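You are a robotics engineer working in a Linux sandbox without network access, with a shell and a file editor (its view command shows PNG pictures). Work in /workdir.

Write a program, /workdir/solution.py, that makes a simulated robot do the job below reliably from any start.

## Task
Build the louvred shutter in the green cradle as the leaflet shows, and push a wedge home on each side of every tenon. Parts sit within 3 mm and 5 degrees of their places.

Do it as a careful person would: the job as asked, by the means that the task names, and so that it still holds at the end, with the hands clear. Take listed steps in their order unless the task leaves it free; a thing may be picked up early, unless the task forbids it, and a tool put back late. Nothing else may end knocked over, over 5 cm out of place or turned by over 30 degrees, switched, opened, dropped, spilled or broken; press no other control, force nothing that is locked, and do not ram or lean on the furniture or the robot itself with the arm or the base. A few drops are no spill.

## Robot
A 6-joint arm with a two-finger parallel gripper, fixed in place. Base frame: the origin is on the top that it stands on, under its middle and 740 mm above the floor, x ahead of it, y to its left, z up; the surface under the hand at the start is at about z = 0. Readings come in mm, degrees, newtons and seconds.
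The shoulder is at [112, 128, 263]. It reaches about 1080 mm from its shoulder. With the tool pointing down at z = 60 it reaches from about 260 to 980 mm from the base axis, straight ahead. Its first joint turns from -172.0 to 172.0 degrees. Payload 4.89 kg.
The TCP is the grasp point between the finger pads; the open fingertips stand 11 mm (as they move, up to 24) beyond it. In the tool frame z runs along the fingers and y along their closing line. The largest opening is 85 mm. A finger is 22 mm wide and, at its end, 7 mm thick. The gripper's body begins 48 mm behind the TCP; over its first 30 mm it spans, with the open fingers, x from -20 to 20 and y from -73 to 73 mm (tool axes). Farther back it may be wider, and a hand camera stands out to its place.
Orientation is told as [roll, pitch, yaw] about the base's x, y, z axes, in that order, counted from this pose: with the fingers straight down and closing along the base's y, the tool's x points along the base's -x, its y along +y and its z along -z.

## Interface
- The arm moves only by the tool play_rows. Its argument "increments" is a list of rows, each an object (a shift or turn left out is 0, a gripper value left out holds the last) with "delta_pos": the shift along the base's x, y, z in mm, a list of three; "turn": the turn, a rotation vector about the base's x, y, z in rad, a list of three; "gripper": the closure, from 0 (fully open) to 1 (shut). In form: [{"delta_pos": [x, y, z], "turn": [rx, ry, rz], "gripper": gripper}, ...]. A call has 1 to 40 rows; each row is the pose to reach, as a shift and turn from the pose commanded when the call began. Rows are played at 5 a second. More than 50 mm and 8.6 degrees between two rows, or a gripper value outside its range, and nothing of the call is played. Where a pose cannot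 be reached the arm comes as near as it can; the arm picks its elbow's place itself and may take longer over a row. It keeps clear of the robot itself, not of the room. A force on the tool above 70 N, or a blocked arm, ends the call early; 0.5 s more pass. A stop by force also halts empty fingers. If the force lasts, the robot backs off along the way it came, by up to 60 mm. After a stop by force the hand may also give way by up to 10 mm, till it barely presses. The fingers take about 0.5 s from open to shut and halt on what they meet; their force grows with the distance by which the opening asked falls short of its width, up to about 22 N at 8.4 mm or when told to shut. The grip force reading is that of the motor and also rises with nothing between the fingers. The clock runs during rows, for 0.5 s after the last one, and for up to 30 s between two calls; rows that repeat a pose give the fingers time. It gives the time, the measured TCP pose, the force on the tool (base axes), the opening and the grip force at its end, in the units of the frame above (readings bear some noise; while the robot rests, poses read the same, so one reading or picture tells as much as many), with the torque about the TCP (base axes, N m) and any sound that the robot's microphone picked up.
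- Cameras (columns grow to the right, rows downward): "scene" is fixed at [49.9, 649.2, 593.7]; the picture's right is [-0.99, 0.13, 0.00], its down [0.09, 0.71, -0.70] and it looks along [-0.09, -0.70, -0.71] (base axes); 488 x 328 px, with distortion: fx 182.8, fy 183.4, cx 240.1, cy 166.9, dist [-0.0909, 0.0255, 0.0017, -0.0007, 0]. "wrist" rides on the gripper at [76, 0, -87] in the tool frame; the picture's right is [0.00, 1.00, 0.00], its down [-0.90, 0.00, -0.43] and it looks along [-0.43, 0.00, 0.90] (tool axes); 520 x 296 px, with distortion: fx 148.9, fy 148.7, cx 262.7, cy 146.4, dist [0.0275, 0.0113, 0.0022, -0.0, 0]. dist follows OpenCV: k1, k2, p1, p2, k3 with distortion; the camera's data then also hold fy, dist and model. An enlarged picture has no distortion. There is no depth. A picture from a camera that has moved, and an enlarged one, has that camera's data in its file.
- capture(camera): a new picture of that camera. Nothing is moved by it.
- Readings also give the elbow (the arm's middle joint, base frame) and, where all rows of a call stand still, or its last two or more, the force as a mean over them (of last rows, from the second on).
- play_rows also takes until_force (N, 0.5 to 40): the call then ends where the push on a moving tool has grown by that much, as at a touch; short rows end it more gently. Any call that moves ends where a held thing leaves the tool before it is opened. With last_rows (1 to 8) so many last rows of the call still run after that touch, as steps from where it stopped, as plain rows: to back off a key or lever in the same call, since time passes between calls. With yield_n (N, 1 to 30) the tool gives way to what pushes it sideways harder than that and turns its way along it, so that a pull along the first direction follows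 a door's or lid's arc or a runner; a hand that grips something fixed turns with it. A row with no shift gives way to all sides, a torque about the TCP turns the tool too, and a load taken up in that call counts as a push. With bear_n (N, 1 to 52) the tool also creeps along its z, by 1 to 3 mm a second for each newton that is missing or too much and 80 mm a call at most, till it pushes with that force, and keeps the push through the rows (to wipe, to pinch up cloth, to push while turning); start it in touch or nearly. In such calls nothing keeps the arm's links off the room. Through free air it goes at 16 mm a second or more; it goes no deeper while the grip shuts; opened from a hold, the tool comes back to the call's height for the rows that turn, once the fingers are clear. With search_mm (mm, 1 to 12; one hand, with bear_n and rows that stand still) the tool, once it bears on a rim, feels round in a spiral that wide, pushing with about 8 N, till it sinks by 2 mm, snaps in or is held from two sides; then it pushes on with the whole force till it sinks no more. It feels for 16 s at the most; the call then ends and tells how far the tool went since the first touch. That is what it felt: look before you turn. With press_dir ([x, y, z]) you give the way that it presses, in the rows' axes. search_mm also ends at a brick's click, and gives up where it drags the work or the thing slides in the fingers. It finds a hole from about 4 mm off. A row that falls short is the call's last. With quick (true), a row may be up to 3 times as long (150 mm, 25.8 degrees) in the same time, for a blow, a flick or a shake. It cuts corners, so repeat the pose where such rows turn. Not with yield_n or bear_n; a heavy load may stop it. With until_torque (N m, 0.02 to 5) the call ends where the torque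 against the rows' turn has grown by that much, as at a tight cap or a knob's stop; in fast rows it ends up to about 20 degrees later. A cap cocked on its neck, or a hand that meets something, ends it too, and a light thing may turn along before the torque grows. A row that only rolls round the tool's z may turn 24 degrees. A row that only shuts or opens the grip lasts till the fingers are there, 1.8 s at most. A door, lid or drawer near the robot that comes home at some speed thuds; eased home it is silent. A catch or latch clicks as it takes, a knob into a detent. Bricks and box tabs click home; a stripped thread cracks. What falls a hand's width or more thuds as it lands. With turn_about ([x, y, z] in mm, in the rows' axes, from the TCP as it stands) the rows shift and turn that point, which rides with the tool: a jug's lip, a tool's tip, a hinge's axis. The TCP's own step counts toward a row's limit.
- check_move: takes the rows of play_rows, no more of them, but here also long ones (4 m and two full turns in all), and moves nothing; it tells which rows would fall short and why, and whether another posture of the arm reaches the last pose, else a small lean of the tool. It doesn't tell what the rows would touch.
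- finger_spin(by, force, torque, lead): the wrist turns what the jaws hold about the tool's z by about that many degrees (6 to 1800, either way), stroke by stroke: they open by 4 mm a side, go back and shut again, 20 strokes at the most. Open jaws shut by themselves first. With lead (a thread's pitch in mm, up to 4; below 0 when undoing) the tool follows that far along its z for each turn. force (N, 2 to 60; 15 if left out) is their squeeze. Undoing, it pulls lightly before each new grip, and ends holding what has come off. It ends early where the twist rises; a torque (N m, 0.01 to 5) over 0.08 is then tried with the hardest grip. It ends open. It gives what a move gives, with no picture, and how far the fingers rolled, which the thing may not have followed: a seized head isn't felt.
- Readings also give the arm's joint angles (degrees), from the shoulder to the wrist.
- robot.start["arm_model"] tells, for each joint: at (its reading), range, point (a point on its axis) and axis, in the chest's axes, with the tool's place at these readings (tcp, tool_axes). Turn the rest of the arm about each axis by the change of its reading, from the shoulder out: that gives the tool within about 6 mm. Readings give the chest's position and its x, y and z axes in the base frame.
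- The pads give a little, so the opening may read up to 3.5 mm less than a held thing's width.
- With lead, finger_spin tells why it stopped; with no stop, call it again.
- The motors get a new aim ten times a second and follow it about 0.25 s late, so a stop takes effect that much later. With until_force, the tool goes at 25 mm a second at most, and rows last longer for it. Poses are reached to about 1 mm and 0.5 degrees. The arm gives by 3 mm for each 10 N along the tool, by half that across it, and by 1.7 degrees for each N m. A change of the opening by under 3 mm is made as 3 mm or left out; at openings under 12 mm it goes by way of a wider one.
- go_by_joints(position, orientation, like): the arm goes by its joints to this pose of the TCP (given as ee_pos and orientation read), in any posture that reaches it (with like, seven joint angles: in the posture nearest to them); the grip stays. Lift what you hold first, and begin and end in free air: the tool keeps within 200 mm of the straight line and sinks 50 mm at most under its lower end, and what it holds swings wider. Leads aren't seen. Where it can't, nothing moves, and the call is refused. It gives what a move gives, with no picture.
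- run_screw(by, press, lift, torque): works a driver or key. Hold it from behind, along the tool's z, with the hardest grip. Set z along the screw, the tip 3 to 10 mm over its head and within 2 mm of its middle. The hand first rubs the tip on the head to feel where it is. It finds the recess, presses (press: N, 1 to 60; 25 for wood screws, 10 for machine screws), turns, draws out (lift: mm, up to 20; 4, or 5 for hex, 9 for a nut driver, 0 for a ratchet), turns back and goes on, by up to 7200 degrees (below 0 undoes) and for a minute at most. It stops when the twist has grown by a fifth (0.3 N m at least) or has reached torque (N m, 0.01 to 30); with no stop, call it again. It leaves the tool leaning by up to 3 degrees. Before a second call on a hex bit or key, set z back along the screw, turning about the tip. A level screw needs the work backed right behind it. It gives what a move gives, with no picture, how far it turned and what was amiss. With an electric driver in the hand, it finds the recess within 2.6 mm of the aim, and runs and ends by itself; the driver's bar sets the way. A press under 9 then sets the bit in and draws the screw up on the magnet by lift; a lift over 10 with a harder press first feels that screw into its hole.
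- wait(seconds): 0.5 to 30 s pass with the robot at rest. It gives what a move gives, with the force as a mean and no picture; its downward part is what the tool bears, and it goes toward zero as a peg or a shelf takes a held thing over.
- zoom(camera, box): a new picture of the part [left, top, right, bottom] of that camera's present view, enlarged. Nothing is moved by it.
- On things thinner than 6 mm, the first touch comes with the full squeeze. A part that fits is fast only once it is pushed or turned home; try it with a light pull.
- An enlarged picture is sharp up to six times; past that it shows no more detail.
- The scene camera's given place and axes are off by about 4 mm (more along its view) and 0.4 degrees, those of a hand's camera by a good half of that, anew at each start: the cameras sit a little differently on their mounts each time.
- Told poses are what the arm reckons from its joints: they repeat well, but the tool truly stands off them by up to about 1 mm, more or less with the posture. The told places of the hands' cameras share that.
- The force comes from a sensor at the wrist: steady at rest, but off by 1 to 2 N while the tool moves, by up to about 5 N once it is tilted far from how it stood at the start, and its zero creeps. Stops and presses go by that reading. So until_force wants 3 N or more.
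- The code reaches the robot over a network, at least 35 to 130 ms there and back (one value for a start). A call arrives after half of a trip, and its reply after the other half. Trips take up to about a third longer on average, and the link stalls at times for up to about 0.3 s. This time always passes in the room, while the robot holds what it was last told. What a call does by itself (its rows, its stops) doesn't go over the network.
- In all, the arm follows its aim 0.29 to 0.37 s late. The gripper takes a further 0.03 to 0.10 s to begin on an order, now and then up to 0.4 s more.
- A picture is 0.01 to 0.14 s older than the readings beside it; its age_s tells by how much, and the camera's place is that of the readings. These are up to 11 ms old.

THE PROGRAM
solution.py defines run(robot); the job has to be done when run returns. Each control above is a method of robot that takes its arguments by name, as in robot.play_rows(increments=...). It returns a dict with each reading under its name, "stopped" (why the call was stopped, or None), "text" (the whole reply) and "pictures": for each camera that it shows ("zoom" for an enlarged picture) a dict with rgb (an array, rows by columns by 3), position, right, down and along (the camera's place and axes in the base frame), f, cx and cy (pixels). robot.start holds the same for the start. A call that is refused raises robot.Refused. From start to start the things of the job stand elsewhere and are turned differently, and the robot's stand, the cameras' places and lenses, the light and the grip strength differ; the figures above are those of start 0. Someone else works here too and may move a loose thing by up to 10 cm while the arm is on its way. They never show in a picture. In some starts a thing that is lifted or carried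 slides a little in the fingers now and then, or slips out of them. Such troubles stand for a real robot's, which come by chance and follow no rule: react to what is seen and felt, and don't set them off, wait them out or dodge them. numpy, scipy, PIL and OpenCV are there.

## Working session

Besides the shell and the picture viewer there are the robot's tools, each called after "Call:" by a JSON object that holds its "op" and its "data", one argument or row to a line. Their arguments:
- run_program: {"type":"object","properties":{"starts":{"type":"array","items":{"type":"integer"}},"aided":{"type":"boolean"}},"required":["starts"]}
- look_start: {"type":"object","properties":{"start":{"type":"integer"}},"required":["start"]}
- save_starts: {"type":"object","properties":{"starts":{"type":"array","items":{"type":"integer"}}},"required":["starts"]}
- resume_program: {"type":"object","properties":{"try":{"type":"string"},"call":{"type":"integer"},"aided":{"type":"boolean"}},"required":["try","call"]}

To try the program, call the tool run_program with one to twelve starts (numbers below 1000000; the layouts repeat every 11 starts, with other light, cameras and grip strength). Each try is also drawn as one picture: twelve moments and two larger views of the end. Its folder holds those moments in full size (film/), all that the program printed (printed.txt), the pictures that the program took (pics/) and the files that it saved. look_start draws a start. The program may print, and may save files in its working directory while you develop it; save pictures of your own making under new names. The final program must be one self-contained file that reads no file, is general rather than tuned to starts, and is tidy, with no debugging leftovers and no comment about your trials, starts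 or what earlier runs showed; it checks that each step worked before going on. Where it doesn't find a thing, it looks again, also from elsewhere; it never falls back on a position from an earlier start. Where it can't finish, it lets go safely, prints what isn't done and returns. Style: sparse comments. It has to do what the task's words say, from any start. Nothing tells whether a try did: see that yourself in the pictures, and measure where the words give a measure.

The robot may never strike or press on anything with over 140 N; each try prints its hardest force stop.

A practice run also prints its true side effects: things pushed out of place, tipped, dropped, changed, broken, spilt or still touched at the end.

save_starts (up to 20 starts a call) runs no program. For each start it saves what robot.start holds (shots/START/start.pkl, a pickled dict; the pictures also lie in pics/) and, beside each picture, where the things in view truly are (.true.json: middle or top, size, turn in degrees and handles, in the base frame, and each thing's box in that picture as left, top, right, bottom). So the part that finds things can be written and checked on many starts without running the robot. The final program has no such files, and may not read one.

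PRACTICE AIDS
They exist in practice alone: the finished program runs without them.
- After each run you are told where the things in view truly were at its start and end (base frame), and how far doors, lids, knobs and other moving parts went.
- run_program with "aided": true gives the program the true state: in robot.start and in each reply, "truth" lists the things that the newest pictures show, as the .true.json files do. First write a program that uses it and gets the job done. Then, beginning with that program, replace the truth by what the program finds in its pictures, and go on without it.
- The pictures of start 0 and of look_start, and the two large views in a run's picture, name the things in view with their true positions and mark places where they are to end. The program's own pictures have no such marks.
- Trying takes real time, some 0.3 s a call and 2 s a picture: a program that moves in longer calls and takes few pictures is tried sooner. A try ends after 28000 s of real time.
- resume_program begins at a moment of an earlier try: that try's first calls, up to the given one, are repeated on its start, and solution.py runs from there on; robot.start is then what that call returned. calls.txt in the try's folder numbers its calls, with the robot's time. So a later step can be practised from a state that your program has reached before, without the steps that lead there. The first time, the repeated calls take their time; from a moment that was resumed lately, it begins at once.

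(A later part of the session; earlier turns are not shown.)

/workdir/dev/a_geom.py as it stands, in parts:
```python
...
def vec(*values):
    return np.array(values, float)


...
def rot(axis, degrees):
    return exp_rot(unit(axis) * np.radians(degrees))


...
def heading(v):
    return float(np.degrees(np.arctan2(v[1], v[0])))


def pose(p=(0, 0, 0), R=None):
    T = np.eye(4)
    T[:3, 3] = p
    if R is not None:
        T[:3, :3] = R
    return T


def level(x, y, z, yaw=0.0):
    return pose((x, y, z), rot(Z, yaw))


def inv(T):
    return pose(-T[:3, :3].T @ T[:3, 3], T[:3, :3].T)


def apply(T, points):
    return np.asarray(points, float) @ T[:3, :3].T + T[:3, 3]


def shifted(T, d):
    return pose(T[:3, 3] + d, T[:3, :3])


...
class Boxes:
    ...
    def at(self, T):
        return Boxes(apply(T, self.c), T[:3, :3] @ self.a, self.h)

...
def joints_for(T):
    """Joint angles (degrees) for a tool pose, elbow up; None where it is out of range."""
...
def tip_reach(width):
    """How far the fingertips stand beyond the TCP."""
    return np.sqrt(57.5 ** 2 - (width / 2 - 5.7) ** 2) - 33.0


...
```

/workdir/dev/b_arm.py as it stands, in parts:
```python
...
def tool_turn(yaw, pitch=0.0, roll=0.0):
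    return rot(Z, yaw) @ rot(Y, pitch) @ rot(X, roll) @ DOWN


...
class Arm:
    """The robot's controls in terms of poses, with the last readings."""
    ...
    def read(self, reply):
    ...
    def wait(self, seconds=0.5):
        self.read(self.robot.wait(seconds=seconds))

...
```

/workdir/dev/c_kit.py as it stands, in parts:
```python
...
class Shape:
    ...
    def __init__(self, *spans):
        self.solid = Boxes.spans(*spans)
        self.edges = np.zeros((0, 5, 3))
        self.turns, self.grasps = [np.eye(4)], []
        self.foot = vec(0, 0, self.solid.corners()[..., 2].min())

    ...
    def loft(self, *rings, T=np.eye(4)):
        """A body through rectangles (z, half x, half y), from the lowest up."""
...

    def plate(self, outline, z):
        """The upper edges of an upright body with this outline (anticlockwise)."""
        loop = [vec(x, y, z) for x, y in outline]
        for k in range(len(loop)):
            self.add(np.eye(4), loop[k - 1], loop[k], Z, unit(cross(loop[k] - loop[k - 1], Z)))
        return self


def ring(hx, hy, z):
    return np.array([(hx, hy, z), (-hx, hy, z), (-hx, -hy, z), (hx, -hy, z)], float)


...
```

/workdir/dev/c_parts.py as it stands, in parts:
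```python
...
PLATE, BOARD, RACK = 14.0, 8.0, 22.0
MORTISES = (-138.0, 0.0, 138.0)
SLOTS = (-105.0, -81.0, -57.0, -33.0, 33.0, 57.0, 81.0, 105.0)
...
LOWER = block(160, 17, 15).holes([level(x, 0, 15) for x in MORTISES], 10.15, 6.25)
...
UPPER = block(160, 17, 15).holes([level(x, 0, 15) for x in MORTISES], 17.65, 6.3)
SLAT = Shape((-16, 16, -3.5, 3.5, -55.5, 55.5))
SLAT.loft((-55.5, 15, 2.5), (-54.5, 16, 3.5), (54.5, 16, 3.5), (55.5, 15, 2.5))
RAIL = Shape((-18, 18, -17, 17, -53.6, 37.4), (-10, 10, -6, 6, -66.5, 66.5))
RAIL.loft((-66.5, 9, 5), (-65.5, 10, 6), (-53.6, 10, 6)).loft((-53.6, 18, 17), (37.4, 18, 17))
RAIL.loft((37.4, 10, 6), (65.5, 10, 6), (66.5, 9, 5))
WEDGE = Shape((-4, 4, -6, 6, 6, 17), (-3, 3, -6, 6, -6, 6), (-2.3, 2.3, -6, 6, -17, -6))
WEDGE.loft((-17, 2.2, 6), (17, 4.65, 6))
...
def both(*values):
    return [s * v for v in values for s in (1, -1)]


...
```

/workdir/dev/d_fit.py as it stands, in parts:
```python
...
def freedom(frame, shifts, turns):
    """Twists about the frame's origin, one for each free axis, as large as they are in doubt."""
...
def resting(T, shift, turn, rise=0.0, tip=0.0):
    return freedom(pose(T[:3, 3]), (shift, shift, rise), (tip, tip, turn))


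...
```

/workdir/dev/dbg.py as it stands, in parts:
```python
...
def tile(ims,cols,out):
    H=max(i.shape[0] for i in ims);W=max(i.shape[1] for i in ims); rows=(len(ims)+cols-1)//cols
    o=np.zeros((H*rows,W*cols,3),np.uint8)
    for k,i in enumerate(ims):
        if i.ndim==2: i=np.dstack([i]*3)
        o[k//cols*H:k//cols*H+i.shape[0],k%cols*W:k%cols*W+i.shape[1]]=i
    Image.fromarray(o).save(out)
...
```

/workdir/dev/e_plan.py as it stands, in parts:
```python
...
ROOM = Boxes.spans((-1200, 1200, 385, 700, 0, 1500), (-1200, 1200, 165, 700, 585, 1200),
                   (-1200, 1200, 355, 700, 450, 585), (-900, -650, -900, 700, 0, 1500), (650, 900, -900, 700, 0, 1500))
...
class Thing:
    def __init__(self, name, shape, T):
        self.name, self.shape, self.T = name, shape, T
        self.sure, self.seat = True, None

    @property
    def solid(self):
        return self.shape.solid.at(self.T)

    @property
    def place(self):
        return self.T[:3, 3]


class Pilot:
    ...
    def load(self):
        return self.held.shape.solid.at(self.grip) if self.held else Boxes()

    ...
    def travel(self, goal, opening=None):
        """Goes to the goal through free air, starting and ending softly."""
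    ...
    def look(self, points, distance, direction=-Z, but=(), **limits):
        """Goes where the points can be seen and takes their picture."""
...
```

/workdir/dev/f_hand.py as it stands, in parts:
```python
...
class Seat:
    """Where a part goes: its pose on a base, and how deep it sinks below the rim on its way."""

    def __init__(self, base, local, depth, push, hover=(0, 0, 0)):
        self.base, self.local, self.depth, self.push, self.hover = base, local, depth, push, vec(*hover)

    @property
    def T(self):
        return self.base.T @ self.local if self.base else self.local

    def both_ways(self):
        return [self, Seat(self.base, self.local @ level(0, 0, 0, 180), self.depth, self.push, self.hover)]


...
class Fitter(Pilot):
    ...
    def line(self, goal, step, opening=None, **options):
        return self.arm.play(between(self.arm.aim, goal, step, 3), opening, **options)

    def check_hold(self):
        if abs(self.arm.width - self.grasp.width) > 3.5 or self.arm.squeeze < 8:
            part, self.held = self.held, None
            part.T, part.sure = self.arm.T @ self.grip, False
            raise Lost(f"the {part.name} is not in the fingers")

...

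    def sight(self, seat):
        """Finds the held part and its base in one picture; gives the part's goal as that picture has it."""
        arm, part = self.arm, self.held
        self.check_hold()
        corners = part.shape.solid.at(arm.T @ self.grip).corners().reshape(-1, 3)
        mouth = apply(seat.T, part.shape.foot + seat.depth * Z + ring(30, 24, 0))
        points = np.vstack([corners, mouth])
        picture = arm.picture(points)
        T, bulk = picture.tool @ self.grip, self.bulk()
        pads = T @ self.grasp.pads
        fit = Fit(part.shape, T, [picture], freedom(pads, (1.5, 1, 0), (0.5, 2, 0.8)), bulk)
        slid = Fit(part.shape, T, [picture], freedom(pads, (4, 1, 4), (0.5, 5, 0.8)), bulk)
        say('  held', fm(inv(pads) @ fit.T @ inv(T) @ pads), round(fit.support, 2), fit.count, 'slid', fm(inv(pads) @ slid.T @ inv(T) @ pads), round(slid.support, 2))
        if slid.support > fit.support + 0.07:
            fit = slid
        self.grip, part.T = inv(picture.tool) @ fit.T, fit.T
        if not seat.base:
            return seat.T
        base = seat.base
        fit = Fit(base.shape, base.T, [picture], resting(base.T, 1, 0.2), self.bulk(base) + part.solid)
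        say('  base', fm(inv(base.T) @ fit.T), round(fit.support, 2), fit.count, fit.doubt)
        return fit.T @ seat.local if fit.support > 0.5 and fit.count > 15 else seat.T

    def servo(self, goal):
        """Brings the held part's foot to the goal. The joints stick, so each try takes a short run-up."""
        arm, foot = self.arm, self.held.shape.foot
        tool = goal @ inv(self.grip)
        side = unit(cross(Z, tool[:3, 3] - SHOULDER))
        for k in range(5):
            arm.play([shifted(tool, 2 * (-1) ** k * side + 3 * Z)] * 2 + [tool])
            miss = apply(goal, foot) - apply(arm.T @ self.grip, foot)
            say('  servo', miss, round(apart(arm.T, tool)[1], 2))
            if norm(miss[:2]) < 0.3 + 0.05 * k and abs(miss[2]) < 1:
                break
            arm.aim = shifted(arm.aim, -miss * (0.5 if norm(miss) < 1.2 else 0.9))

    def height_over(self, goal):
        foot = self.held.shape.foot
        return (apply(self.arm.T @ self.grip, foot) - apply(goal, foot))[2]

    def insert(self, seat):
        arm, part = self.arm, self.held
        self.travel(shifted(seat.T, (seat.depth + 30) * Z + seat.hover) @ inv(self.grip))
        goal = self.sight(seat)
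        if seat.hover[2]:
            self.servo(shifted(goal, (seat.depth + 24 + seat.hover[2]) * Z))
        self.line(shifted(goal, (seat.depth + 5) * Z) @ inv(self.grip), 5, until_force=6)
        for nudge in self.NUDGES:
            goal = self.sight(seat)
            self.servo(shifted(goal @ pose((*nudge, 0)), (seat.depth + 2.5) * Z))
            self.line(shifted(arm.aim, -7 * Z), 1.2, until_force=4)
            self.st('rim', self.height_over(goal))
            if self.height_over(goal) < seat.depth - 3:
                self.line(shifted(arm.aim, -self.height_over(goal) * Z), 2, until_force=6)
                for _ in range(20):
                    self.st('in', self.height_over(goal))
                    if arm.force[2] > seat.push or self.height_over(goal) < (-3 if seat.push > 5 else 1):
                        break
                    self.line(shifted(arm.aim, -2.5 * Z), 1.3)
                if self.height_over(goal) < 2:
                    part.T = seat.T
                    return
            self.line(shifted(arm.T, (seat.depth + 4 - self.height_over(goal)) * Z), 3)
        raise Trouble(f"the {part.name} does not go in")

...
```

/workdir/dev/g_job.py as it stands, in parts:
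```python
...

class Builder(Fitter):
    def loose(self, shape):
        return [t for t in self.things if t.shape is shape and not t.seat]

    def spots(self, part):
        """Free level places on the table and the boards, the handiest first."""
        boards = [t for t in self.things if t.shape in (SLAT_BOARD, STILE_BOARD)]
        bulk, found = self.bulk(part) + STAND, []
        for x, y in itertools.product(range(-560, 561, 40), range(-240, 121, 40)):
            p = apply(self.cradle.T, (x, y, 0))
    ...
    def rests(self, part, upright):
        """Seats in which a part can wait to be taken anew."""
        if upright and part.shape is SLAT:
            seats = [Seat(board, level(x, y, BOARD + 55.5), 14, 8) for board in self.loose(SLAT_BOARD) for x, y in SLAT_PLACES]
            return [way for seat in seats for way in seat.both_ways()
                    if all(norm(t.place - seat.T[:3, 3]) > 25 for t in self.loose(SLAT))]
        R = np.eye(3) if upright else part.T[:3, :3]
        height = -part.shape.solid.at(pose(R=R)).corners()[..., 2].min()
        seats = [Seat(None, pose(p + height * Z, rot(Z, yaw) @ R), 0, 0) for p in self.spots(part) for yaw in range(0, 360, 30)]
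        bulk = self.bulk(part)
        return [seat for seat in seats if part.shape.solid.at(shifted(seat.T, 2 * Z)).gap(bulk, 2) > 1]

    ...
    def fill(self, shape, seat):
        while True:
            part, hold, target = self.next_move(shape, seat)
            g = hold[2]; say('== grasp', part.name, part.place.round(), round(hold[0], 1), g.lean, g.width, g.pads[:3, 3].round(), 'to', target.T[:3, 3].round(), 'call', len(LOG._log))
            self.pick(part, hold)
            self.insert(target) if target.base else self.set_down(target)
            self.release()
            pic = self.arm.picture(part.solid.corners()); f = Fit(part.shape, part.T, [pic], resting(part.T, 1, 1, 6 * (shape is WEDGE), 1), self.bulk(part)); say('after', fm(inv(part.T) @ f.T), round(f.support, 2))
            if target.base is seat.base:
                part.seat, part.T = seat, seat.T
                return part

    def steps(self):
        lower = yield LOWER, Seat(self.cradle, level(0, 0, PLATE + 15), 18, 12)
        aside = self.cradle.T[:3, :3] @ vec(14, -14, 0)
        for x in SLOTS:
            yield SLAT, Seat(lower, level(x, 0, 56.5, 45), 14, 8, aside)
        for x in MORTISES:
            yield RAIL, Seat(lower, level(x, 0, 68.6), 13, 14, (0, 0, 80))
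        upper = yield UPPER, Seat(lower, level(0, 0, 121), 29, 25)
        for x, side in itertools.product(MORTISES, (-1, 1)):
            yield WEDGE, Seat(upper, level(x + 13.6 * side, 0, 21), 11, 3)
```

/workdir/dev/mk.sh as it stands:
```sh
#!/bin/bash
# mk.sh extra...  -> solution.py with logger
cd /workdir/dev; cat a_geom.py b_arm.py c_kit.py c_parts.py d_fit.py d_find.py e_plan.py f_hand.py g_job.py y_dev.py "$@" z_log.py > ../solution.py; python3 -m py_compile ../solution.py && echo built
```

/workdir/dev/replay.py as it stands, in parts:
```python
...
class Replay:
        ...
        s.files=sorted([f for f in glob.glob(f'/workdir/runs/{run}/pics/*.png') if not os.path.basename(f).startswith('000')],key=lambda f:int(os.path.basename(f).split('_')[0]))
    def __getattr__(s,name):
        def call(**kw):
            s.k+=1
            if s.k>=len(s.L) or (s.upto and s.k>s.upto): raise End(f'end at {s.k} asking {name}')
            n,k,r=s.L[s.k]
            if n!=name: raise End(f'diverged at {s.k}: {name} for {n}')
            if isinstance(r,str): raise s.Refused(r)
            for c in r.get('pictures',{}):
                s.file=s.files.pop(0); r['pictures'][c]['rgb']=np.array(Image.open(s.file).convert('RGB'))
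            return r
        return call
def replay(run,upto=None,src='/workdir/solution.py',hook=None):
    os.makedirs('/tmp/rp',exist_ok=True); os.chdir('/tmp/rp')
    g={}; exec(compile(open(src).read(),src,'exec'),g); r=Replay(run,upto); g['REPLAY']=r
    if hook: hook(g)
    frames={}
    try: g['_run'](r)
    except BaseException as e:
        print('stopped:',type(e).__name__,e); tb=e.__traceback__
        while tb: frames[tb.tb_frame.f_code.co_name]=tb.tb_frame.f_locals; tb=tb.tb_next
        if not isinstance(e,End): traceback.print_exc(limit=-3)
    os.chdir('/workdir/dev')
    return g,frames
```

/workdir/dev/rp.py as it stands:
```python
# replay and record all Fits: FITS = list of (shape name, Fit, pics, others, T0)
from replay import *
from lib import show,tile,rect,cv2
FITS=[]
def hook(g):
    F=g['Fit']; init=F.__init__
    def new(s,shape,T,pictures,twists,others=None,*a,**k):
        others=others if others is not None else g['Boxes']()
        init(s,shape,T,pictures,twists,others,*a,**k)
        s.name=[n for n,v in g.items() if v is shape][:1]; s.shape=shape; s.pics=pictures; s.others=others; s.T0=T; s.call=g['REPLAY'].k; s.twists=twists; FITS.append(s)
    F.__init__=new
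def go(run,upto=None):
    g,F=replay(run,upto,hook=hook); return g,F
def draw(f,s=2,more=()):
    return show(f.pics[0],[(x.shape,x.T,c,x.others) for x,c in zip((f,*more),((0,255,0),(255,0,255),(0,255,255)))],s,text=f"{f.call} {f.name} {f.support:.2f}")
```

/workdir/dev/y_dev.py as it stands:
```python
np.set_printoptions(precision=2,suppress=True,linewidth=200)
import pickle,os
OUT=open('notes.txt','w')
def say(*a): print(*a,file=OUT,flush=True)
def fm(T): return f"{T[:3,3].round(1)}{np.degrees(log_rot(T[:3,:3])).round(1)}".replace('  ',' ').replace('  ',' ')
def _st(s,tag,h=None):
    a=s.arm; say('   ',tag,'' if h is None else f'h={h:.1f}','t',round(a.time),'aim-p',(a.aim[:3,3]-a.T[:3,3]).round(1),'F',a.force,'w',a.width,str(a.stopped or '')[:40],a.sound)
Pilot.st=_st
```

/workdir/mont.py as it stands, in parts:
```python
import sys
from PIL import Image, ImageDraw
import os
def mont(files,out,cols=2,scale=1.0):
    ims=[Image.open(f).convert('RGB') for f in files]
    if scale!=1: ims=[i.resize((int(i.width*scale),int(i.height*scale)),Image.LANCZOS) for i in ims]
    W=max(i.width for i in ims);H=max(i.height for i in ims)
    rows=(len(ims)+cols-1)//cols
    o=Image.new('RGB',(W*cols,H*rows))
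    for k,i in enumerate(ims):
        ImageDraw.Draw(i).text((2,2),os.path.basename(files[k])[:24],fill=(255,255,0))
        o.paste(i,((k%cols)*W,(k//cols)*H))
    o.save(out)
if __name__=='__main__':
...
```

View /workdir/runs/020_start10/film.png

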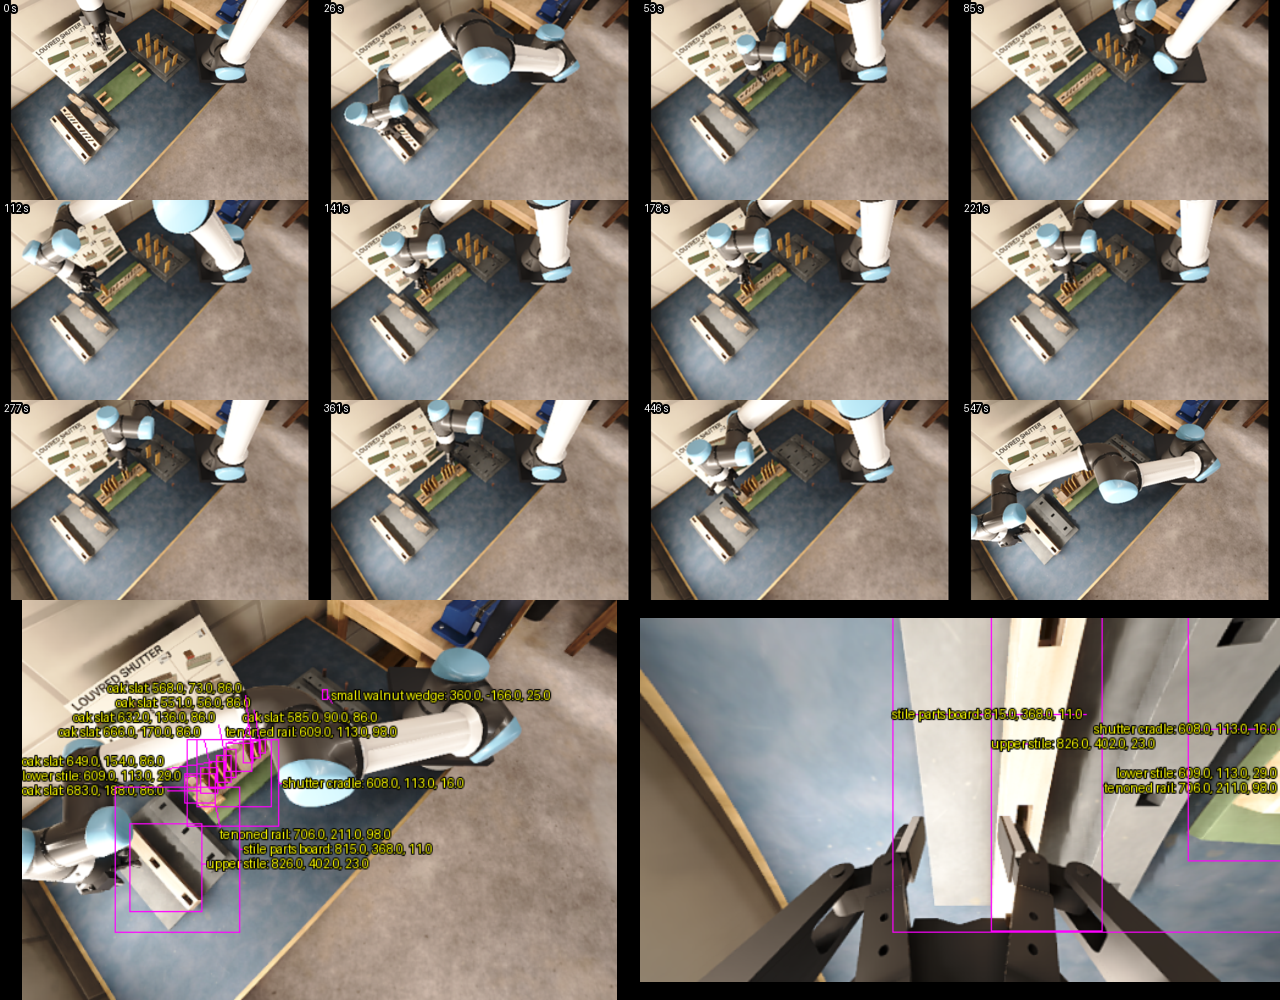

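```bash
cd /workdir/dev && cat > t19.py <<'E'
from rp import *
g,F=go('020_start10')
print([(k,f.call,f.name[0][:2]) for k,f in enumerate(FITS) if f.call>258 and f.name!=['RAIL']])
by={}
for f in FITS: by.setdefault(f.call,[]).append(f)
cs=[c for c in by if c>258]
ims=[]
for c in cs[:3]+[c for c in cs if c>313][:3]:
    fs=by[c]; ims.append(draw(fs[0],1.4,fs[2:3]))
tile(ims,2,'/workdir/pics/m.png')
E
python3 t19.py; tail -22 ../runs/020_start10/notes.txt | grep -v "servo\|ease\|lift\|shut\|down"| cut -c1-130
```

```text
stopped: NameError name 'LOG' is not defined
[]
after [ 0.1 -0.2 0. ][-0. -0.2 0. ] 0.57
== grasp tenoned rail [679. 382.  76.] 0.0 0 34 [ 0.  0. 22.] to [511.  16.  98.] call 345
pre tenoned rail [-0.3 -0.1 -0.1][0.1 0.1 0.4] 0.61 162
  held [-0.1 0.5 -0. ][ 0.1 -0.3 0.2] 0.78 65 slid [-0.7 0.5 1. ][ 0. -0.5 0.2] 0.78
  base [0.4 0.2 0. ][0. 0. 0.] 0.8 21 [0.35 0.35 0.88]
  held [0. 0.1 0. ][-0. 0. 0.6] 0.7 72 slid [ 0.7 -0. -1.2][-0. 0.4 -0.2] 0.69
  base [0.2 0. 0. ][ 0. 0. -0.] 0.76 12 [0.37 0.39 0.87]
    rim h=9.0 t 523 aim-p [ 0.3 -0.1 -0.5] F [0.4 0.3 0. ] w 34.0  
    in h=0.5 t 525 aim-p [ 0.4  0.1 -1. ] F [-0.6  0.7  2.8] w 34.0  
    in h=0.5 t 526 aim-p [ 0.5  0.2 -3.5] F [-2.3  0.5  9. ] w 34.0  
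    in h=0.4 t 527 aim-p [ 0.4  0.2 -5.9] F [-3.5  1.  14.4] w 34.0  
after [-0.1 -0. 0. ][ 0.1 0.4 -0.8] 0.6
== grasp upper stile [872. 432.  23.] 0.0 0 34 [0. 0. 0.] to [609. 113. 150.] call 372
pre upper stile [ 0.2 -13.1 0. ][0.1 0. 0.5] 0.28 52Traceback (most recent call last):
  File "/workdir/dev/replay.py", line 26, in replay
    try: g['_run'](r)
         ~~~~~~~~~^^^
  File "/workdir/solution.py", line 1196, in run
    part=p.fill(shape,seat)
  File "/workdir/solution.py", line 1144, in fill
    g = hold[2]; say('== grasp', part.name, part.place.round(), round(hold[0], 1), g.lean, g.width, g.pads[:3, 3].round(), 'to', target.T[:3, 3].round(), 'call', len(LOG._log))
                                                                                                                                                                      ^^^
NameError: name 'LOG' is not defined
Traceback (most recent call last):
  File "/workdir/dev/t19.py", line 10, in <module>
    tile(ims,2,'/workdir/pics/m.png')
    ~~~~^^^^^^^^^^^^^^^^^^^^^^^^^^^^^
  File "/workdir/dev/dbg.py", line 27, in tile
    H=max(i.shape[0] for i in ims);W=max(i.shape[1] for i in ims); rows=(len(ims)+cols-1)//cols
ValueError: max() iterable argument is empty
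```

View /workdir/pics/m.png

```text
The path /workdir/pics/m.png does not exist. Please provide a valid path.
```

```bash
cd /workdir/dev && python3 - <<'E'
s=open('replay.py').read()
s=s.replace("g['REPLAY']=r","g['REPLAY']=g['LOG']=r").replace("    def __getattr__(s,name):","    @property\n    def _log(s): return range(s.k+1)\n    def __getattr__(s,name):",1)
open('replay.py','w').write(s)
E
python3 t19.py
```

```text
Lost('the upper stile is not where it was')
[(95, 267, 'LO'), (98, 273, 'LO'), (101, 278, 'LO'), (104, 284, 'LO'), (107, 290, 'LO'), (110, 297, 'LO'), (115, 322, 'LO'), (118, 329, 'LO'), (121, 333, 'LO'), (126, 353, 'LO'), (129, 357, 'LO'), (131, 373, 'UP')]
```

View /workdir/pics/m.png

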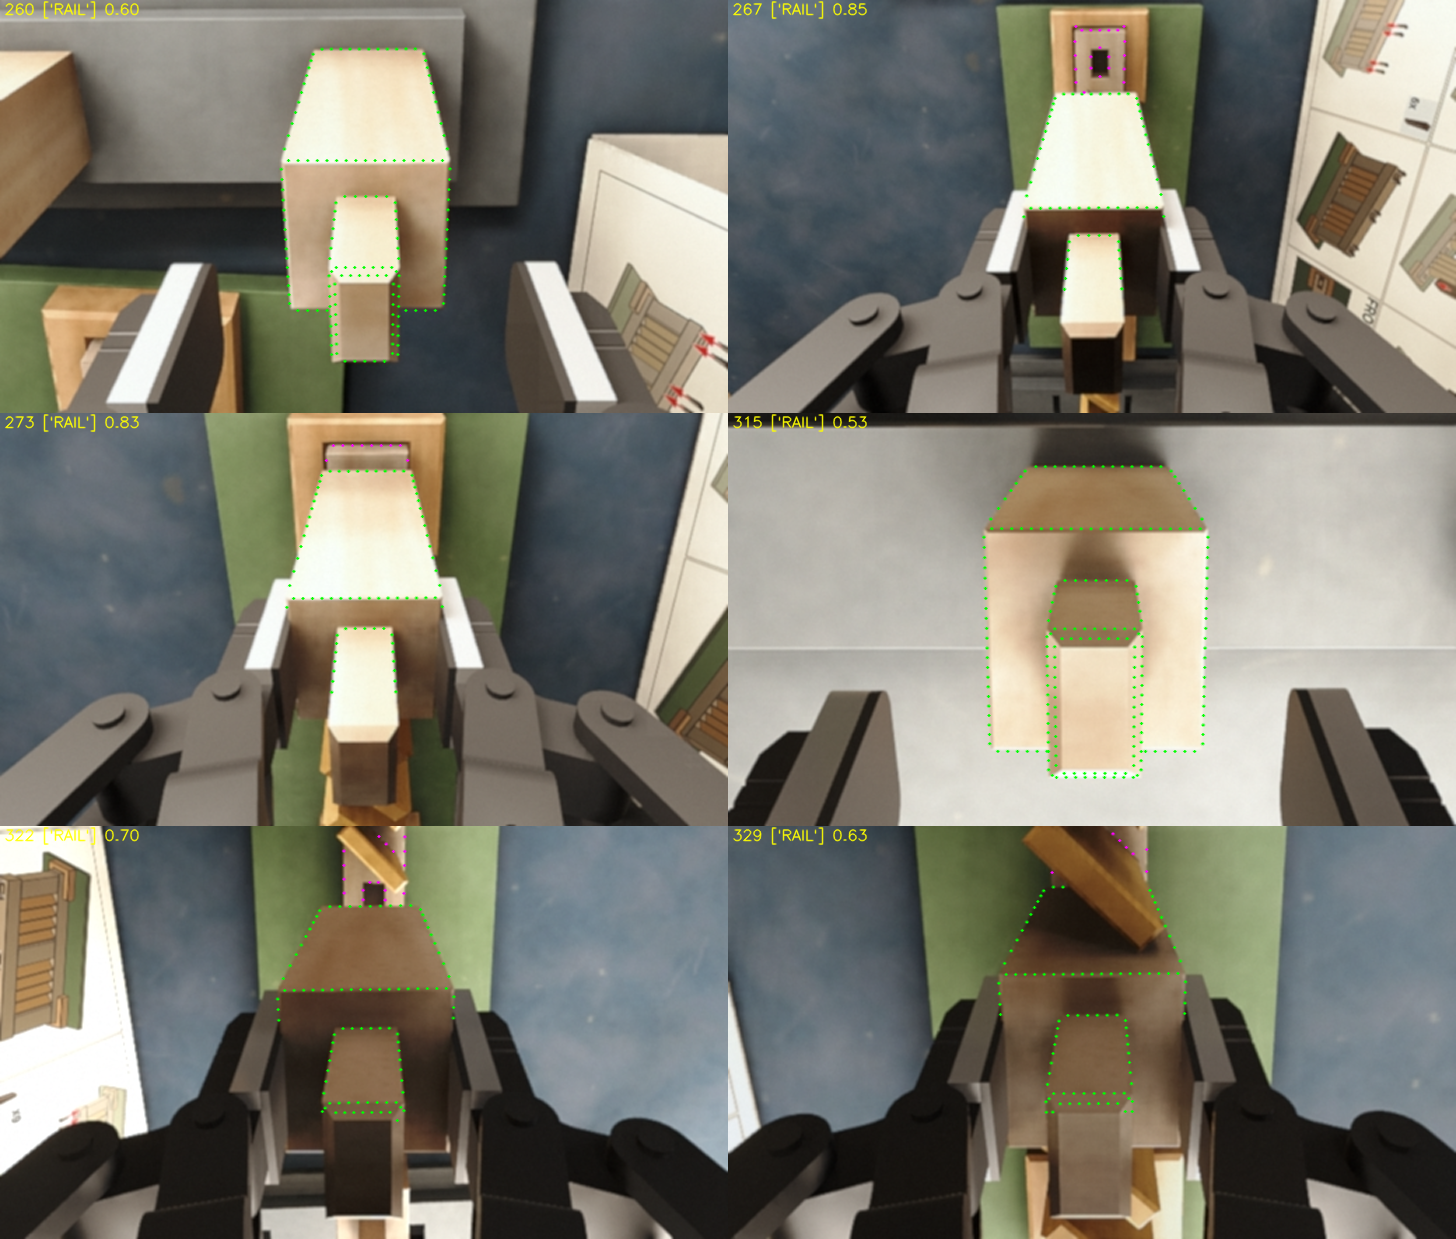

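```bash
cd /workdir/dev && cat > t20.py <<'E'
from rp import *
g,F=go('020_start10')
import pickle
fs=[f for f in FITS if f.name==['RAIL'] and f.call in (260,315,346,347)]
print([f.call for f in fs])
Shape,Fit=g['Shape'],g['Fit']
import itertools
res=[]
for c,h,top,hx,zt in itertools.product((1.0,1.5,2.0),(1.0,1.5,2,3),(37.4,36.4),(10,),(66.5,66,67)):
    S=Shape((-18, 18, -17, 17, -53.6, top), (-10, 10, -6, 6, -66.5, 66.5)).loft((-53.6,18,17),(top,18,17)).loft((top,hx,6),(zt-h,hx,6),(zt,hx-c,6-c))
    res.append((round(np.mean([Fit(S,f.T,f.pics,f.twists,f.others,search=False).support for f in fs]),3),c,h,top,zt))
print(sorted(res)[::-1][:8])
E
python3 t20.py; sed -n 370,375p ../runs/020_start10/calls.txt | cut -c1-100
```

```text
Lost('the upper stile is not where it was')
[260, 315, 346]
[(np.float64(0.694), 1.5, 2, 36.4, 66), (np.float64(0.691), 1.5, 1.5, 36.4, 66), (np.float64(0.689), 1.5, 2, 36.4, 66.5), (np.float64(0.686), 1.5, 1.5, 36.4, 66.5), (np.float64(0.682), 1.5, 1.0, 36.4, 66), (np.float64(0.679), 1.5, 1.0, 36.4, 66.5), (np.float64(0.677), 2.0, 2, 36.4, 66.5), (np.float64(0.674), 1.5, 3, 36.4, 66.5)]
370 541.5 s play_rows
371 541.6 s zoom
372 547.2 s play_rows
373 547.3 s zoom
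```

```bash
cd /workdir/dev && cat > t21.py <<'E'
from rp import *
import pickle
g,F=go('020_start10'); p=F.get('run',{}).get('p')
E
python3 - <<'E'
import re
s=open('c_parts.py').read()
i=s.index('RAIL = Shape('); j=s.index('WEDGE = Shape(')
s=s[:i]+'''RAIL = Shape((-18, 18, -17, 17, -53.5, 36.5), (-10, 10, -6, 6, -66.5, 66.5))
RAIL.loft((-66.5, 9, 5), (-65.5, 10, 6), (-53.5, 10, 6)).loft((-53.5, 18, 17), (36.5, 18, 17))
RAIL.loft((36.5, 10, 6), (64.7, 10, 6), (66.3, 8.5, 4.5))
'''+s[j:]
open('c_parts.py.new','w').write(s)
E
cat > ck.py <<'E'
# checkpoint from a replay of run 020
from rp import *
import pickle
keep={}
def hook2(g):
    hook(g); B=g['Builder']; init=B.__init__
    def new(s,a): init(s,a); keep['p']=s
    B.__init__=new
g,F=replay('020_start10',hook=hook2); p=keep['p']; a=p.arm
names={id(v):k for k,v in g.items() if isinstance(v,g['Shape'])}
done=sorted([t for t in p.things if t.seat],key=lambda t:(['LOWER','SLAT','RAIL'].index(names[id(t.shape)]),t.seat.local[0,3]))
st=dict(mount=a.mount,bias=a.bias,lens=a.lens,aim=a.aim,opening=a.opening,things=[(t.name,names[id(t.shape)],t.T,t.sure,done.index(t) if t in done else None) for t in p.things],room=p.room.c*0+p.room.c)
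for k,t in enumerate(st['things']):
    if t[1]=='UPPER': st['things'][k]=(t[0],t[1],g['level'](826,402,23,-41),True,None)
pickle.dump(st,open('/workdir/runs/020_start10/state_372.pkl','wb'))
E
python3 ck.py; mv c_parts.py.new c_parts.py
python3 - <<'E'
s=open('c_kit.py').read()
s=s.replace('''    def plate(self, outline, z):''','''    def include(self, other, T):
        self.solid += other.solid.at(T)
        edges = other.edges @ T[:3, :3].T
        edges[:, :2] += T[:3, 3]
        self.edges = np.concatenate([self.edges, edges])
        return self

    def plate(self, outline, z):''').replace("self.solid.corners()[..., 2].min())","self.solid.corners()[..., 2].min(initial=0))")
open('c_kit.py','w').write(s)
s=open('f_hand.py').read()
i=s.index('    def sight('); j=s.index('    def servo(')
s=s[:i]+'''    def sight(self, seat, goal, doubt=1.0):
        """Finds the held part and its base in one picture; gives the part's goal as that picture has it."""
        arm, part = self.arm, self.held
        self.check_hold()
        corners = part.shape.solid.at(arm.T @ self.grip).corners().reshape(-1, 3)
        mouth = apply(seat.T, part.shape.foot + seat.depth * Z + ring(30, 24, 0))
        picture = arm.picture(np.vstack([corners, mouth]))
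        T, bulk = picture.tool @ self.grip, self.bulk()
        pads = T @ self.grasp.pads
        fit = Fit(part.shape, T, [picture], freedom(pads, (1.5, 1, 0), (0.5, 2, 0.8)), bulk)
        slid = Fit(part.shape, T, [picture], freedom(pads, (4, 1, 4), (0.5, 5, 0.8)), bulk)
        say('  held', fm(inv(pads) @ fit.T @ inv(T) @ pads), round(fit.support, 2), fit.count, 'slid', fm(inv(pads) @ slid.T @ inv(T) @ pads), round(slid.support, 2))
        if slid.support - fit.support > 0.07 - 0.035 * min(2, abs(slid.T[2, 3] - T[2, 3]) - 0.5):
            fit = slid
        self.grip, part.T = inv(picture.tool) @ fit.T, fit.T
        if not seat.base:
            return goal
        marks, frame = Shape(), goal @ inv(seat.local)
        for thing in seat.marks:
            marks.include(thing.shape, inv(seat.base.T) @ thing.T)
        fit = Fit(marks, frame, [picture], resting(goal, doubt, 0.2 * doubt), self.bulk(*seat.marks) + part.solid, doubt >= 1)
        say('  base', fm(inv(seat.T) @ fit.T @ seat.local), round(fit.support, 2), fit.count, fit.doubt)
        return fit.T @ seat.local if fit.support > 0.5 and fit.count > 15 else goal

'''+s[j:]
s=s.replace('''    def __init__(self, base, local, depth, push, hover=(0, 0, 0)):
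        self.base, self.local, self.depth, self.push, self.hover = base, local, depth, push, vec(*hover)
''','''    def __init__(self, marks, local, depth=0, push=0, hover=(0, 0, 0)):
        self.marks, self.base = marks, marks[0] if marks else None
        self.local, self.depth, self.push, self.hover = local, depth, push, vec(*hover)
''').replace("Seat(self.base, self.local @","Seat(self.marks, self.local @")
s=s.replace('''"""Where a part goes: its pose on a base, and how deep it sinks below the rim on its way."""''','''"""Where a part goes: its pose on the first of the marks, and how far it sinks below the rim on its way."""''')
s=s.replace("        goal = self.sight(seat)\n        if seat.hover","        goal = self.sight(seat, seat.T)\n        if seat.hover").replace("            goal = self.sight(seat)\n","            goal = self.sight(seat, goal, 0.4)\n").replace("        self.sight(seat)\n","        self.sight(seat, seat.T)\n")
s=s.replace("if self.height_over(goal) < 2:","if self.height_over(goal) < 3.5:")
open('f_hand.py','w').write(s)
s=open('g_job.py').read()
s=s.replace("Seat(board, level","Seat([board], level").replace("Seat(None, pose(p + height * Z, rot(Z, yaw) @ R), 0, 0)","Seat([], pose(p + height * Z, rot(Z, yaw) @ R))")
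i=s.index('    def steps(')
s=s[:i]+'''    def seat(self, step):
        shape, x = STEPS[step]
        if shape is LOWER:
            return Seat([self.cradle], level(0, 0, PLATE + 15), 18, 12)
        marks = [self.done[0], self.cradle]
        if shape is SLAT:
            return Seat(marks, level(x, 0, 56.5, 45), 14, 8, self.cradle.T[:3, :3] @ vec(14, -14, 0))
        if shape is RAIL:
            return Seat(marks, level(x, 0, 68.5), 13, 12, (0, 0, 80))
        if shape is UPPER:
            return Seat(marks, level(0, 0, 120), 30, 25)
        return Seat([t for t in self.done if t.shape is UPPER], level(x, 0, 21), 11, 3)


'''
s=s.replace('''class Builder(Fitter):
''','''STEPS = ([(LOWER, 0)] + [(SLAT, x) for x in SLOTS] + [(RAIL, x) for x in MORTISES] + [(UPPER, 0)]
         + [(WEDGE, x + side) for x in MORTISES for side in both(13.6)])


class Builder(Fitter):
    def __init__(self, arm):
        super().__init__(arm)
        self.cradle, self.done = None, []

''').replace("                part.seat, part.T = seat, seat.T\n","                part.seat, part.T = seat, seat.T\n                self.done.append(part)\n")
open('g_job.py','w').write(s)
E
cat >> y_dev.py <<'E'
def save_state(p):
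    a=p.arm; names={id(v):k for k,v in globals().items() if isinstance(v,Shape)}
    pickle.dump(dict(mount=a.mount,bias=a.bias,lens=a.lens,aim=a.aim,opening=a.opening,things=[(t.name,names[id(t.shape)],t.T,t.sure,p.done.index(t) if t in p.done else None) for t in p.things]),open(f'state_{len(LOG._log)-1+globals().get("CALL0",0)}.pkl','wb'))
def load_state(robot,path):
    global CALL0
    CALL0=int(path.split('_')[-1][:-4]); st=pickle.load(open(path,'rb')); a=Arm.__new__(Arm); a.robot=robot; a.mount,a.bias,a.lens,a.aim,a.opening=(st[k] for k in ('mount','bias','lens','aim','opening')); a.wait(0.5); CALL0-=0
    p=Builder(a); p.things=[Thing(n,globals()[s],T) for n,s,T,_,_ in st['things']]; p.cradle=p.things[0]; p.room=ROOM.at(p.cradle.T)
    for t,x in zip(p.things,st['things']): t.sure=x[3]
    for k,t in sorted((x[4],t) for t,x in zip(p.things,st['things']) if x[4] is not None): t.seat=p.seat(k); p.done.append(t)
    return p
E
cat > e10.py <<'E'
def rectpts(T,x0,x1,y0,y1,z=0): return apply(T,[(x,y,z) for x in (x0,(x0+x1)/2,x1) for y in (y0,(y0+y1)/2,y1)])
def run(robot):
    p=load_state(robot,'/workdir/runs/020_start10/state_372.pkl'); a=p.arm; C=p.cradle.T
    try:
      for k in range(len(p.done),len(STEPS)):
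        shape,seat=STEPS[k][0],p.seat(k); save_state(p)
        p.NUDGES=p.NUDGES[:4]
        part=p.fill(shape,seat)
        if shape in (LOWER,UPPER):
            pic=p.look(part.solid.corners(),200,but=[part]); f=Fit(shape,part.T,[pic],resting(part.T,1,.3)); say('stile',fm(inv(C)@f.T),f.support); part.T=f.T
            for x in MORTISES: p.look(rectpts(part.T,x-25,x+25,-20,20,15),130,but=p.things)
        if shape is WEDGE:
            top=apply(seat.T,(0,0,17)); T=pose(top+Z*(tip_reach(0)+6),tool_turn(heading(C[:3,0])+90)); 
            if joints_for(T) is None: T=T@pose(R=rot(Z,180))
            p.travel(shifted(T,Z*20),0); a.picture(rectpts(seat.T,-25,25,-20,20,0)); p.line(T,6); p.line(shifted(T,-Z*32),2,until_force=4)
            for j in range(14):
                p.st('press',a.T[2,3]-tip_reach(0)-seat.base.place[2]-15)
                if a.force[2]>45: break
                p.line(shifted(a.aim,-Z*3),1.5)
            p.line(shifted(a.T,Z*30),10); p.look(rectpts(seat.T,-25,25,-20,20,0),130,-Z+C[:3,1]*.8,but=p.things)
            if k==14: break
    except (StopIteration,Trouble) as e: print(repr(e))
E
./mk.sh e10.py
```

```text
Lost('the upper stile is not where it was')
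built
```

Call:
{"op": "resume_program", "data": {
  "try": "020_start10",
  "call": 372
}}

```text
start 10: the program ran to its end; ended at 636 s after 66 calls; force stops 0; side effects: lv wedge1 is still touched; picture: runs/021_start10/film.png
truly, at the start (base frame, mm): lower stile middle [823.0, 377.0, 23.0], turned -42.0 degrees; upper stile middle [872.0, 432.0, 23.0], turned -42.0 degrees; tenoned rail middle [679.0, 382.0, 76.0], turned -132.0 degrees; tenoned rail middle [761.0, 308.0, 76.0], turned -132.0 degrees; tenoned rail middle [843.0, 235.0, 76.0], turned -132.0 degrees; oak slat middle [336.0, 25.0, 64.0], turned -135.0 degrees; oak slat middle [288.0, -23.0, 64.0], turned -135.0 degrees; oak slat middle [392.0, -32.0, 64.0], turned -135.0 degrees; oak slat middle [344.0, -80.0, 64.0], turned -135.0 degrees; oak slat middle [449.0, -88.0, 64.0], turned -135.0 degrees; oak slat middle [401.0, -136.0, 64.0], turned -135.0 degrees; oak slat middle [506.0, -145.0, 64.0], turned -135.0 degrees; oak slat middle [457.0, -193.0, 64.0], turned -135.0 degrees; small walnut wedge middle [579.0, -160.0, 3.0], turned 135.0 degrees; small walnut wedge middle [360.0, -166.0, 25.0], turned 120.0 degrees; small walnut wedge middle [359.0, -264.0, 25.0], turned 81.0 degrees
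truly, at the end (base frame, mm): lower stile middle [609.0, 113.0, 29.0], turned -135.0 degrees; upper stile middle [609.0, 113.0, 149.0], turned -135.0 degrees; tenoned rail middle [511.0, 15.0, 98.0], turned -135.0 degrees; tenoned rail middle [609.0, 113.0, 98.0], turned -135.0 degrees; tenoned rail middle [706.0, 211.0, 98.0], turned -135.0 degrees; oak slat middle [666.0, 170.0, 86.0], turned 90.0 degrees; oak slat middle [683.0, 187.0, 86.0], turned -90.0 degrees; oak slat middle [535.0, 39.0, 86.0], turned -90.0 degrees; oak slat middle [585.0, 90.0, 86.0], turned -90.0 degrees; oak slat middle [551.0, 56.0, 86.0], turned -90.0 degrees; oak slat middle [649.0, 153.0, 86.0], turned -90.0 degrees; oak slat middle [568.0, 73.0, 86.0], turned -90.0 degrees; oak slat middle [632.0, 136.0, 86.0], turned -90.0 degrees; small walnut wedge middle [704.0, 208.0, 188.0], turned 44.0 degrees; small walnut wedge middle [360.0, -166.0, 25.0], turned 120.0 degrees; shutter cradle middle [608.0, 113.0, 16.0], turned -135.0 degrees
Trouble('the small walnut wedge does not go in')
```

```bash
cd /workdir/runs/021_start10 && cut -c1-135 notes.txt; ls pics/*.png | tr '\n' ' '
```

```text
== grasp upper stile [826. 402.  23.] 0.0 0 34 [0. 0. 0.] to [609. 113. 149.] call 2
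pre upper stile [ 0.4 -0.3 -0. ][-0.1 0.2 -0.4] 0.86 55
    down  t 554 aim-p [ 0.7  0.  -0.6] F [0.6 0.4 0.3] w 52.0  
    shut  t 556 aim-p [ 0.8  0.1 -0.7] F [0.2 0.  0.7] w 34.0  
    lift  t 557 aim-p [ 0.1 -0.2 -0. ] F [ 0.1  0.8 -1.8] w 34.0  
  held [0.8 0.5 0. ][-0.1 -0.4 0.4] 0.77 32 slid [ 2. 0.5 -0.4][-0. -0.1 0.4] 0.76
  base [-0. 0.3 0. ][ 0. 0. -0.] 0.83 46 [0.75 0.75 0.77]
  held [-0.4 0. -0. ][-0. 0.7 -0.3] 0.79 32 slid [-0.4 0. -0.1][-0. 0.9 -0.3] 0.79
  base [-0. 0.4 0. ][ 0. 0. -0.] 0.83 47 [0.83 0.83 0.94]
  servo [ 0.22  0.12 -0.49] 0.0
    rim h=25.5 t 568 aim-p [ 0.4 -0.   0. ] F [ 0.5  0.5 -1. ] w 34.0  
    in h=0.2 t 571 aim-p [ 0.3 -0.3 -0.2] F [-0.1  0.7 -0.6] w 34.0  
    in h=-0.1 t 572 aim-p [ 0.2 -0.2 -2.4] F [-1.   0.7  4.8] w 34.0  
    in h=-0.2 t 574 aim-p [ 0.1 -0.2 -4.8] F [-2.4  0.6  9.5] w 34.0  
    in h=-0.2 t 575 aim-p [-0.1 -0.1 -7.3] F [-4.4  0.4 16.8] w 34.0  
    in h=-0.2 t 576 aim-p [-0.2 -0.1 -9.8] F [-6.   0.5 21.6] w 34.0  
    in h=-0.3 t 577 aim-p [ -0.1  -0.  -12.2] F [-5.1  0.6 28.1] w 34.0  
    ease  t 579 aim-p [ 0.  -0.3 -0.3] F [ 0.2  0.8 -0.9] w 34.0  
after [-0. 0.2 0. ][ 0. -0.4 -0.1] 0.81
stile [ -0.1 0.6 149. ][ 0. 0. -0.1] 0.8165434124828055
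== grasp small walnut wedge [301. 119.  17.] 6.0 12 12 [ 1.  0. 15.] to [697. 201. 170.] call 34
pre small walnut wedge [ 0.5 0.1 -0.1][ 0.1 -0.2 0.6] 0.76 43
    down  t 600 aim-p [ 0.3 -0.6 -0.3] F [0.7 0.5 0.3] w 29.6  
    shut  t 601 aim-p [ 0.3 -0.5 -0.4] F [0.8 0.3 0.1] w 11.6  
    lift  t 603 aim-p [ 0.2 -0.6 -0.4] F [ 1.2  0.6 -0.4] w 11.6  
  held [ 0. -0. -0.][-0.1 0.1 0.4] 0.75 25 slid [ 0.2 0. -0.4][-0.1 0.1 0.3] 0.75
  base [0.5 0.2 0. ][ 0. 0. -0.] 0.75 24 [0.06 0.06 0.81]
  held [-0.1 0. -0.1][-0. 5.3 0. ] 0.68 23 slid [-1.6 0. 3.4][-0. 4.7 0.2] 0.79
  base [0.5 0.1 0. ][ 0. 0. -0.] 0.7 6 [0.73 0.73 0.99]
  servo [ 0.19 -0.12 -0.44] 0.12
    rim h=13.8 t 612 aim-p [0. 0. 0.] F [0.4 0.1 1.1] w 11.6 stopped in row 4: the force on the tool  
  held [ 0.4 0.1 -0.1][ 0. 7.2 -0.4] 0.6 28 slid [1.3 0.3 4.8][-0. 13.3 -0.1] 0.64
  base [1. 0.2 0. ][ 0. 0. -0.] 0.79 13 [0.15 0.22 0.97]
  servo [ 0.21  0.16 -5.05] 0.37
  servo [-0.24  0.21 -4.44] 0.57
  servo [-0.39  0.06 -1.84] 0.59
  servo [ 0.26  0.61 -0.75] 0.5
  servo [ 0.16  0.11 -0.45] 0.5
    rim h=12.5 t 622 aim-p [0. 0. 0.] F [-1.7 -1.4  2.1] w 11.6 stopped in row 4: the force on the tool  
  held [-3.4 -0.5 -0. ][-0.2 0.8 -0.1] 0.67 31 slid [-2.6 -0.5 -0.8][-0.1 1.3 -0. ] 0.68
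  base [0.5 0.5 0. ][ 0. 0. -0.] 0.82 10 [0.71 0.71 0.96]
  servo [-0.32 -1.67  0.38] 0.29
  servo [-0.12  0.23 -0.02] 0.29
    rim h=11.5 t 627 aim-p [0. 0. 0.] F [-0.1  0.8  0.7] w 11.6 stopped in row 5: the force on the tool  
  held [-0.1 -0. -0. ][-0.1 -4.5 -0.2] 0.65 28 slid [ 3.6 0.1 -3.2][-0.6 11.5 -0.2] 0.7
  base [0.5 0.2 0. ][ 0. 0. -0.] 0.78 13 [0.71 0.71 0.94]
  servo [-0.16 -0.02  0.34] 0.0
    rim h=6.3 t 632 aim-p [-0.1 -0.1  0.2] F [0.1 0.7 0.5] w 11.6  
    in h=5.1 t 633 aim-p [0. 0. 0.] F [-0.7  1.2  1.4] w 11.6 stopped in row 4: the force on the tool  
    in h=5.0 t 634 aim-p [ 0.   0.1 -2.4] F [-0.4  1.   6.3] w 11.6  
pics/421_zoom.png pics/429_zoom.png pics/431_zoom.png pics/445_zoom.png pics/447_zoom.png pics/449_zoom.png pics/451_zoom.png pics/453_zoom.png pics/455_zoom.png pics/462_zoom.png pics/464_zoom.png pics/469_zoom.png pics/477_zoom.png pics/482_zoom.png 
```

```bash
cd /workdir && python3 mont.py pics/m.png 2 1.3 runs/021_start10/pics/{449,455,462,464,469,482}_zoom.png
```

```text
(no output)
```

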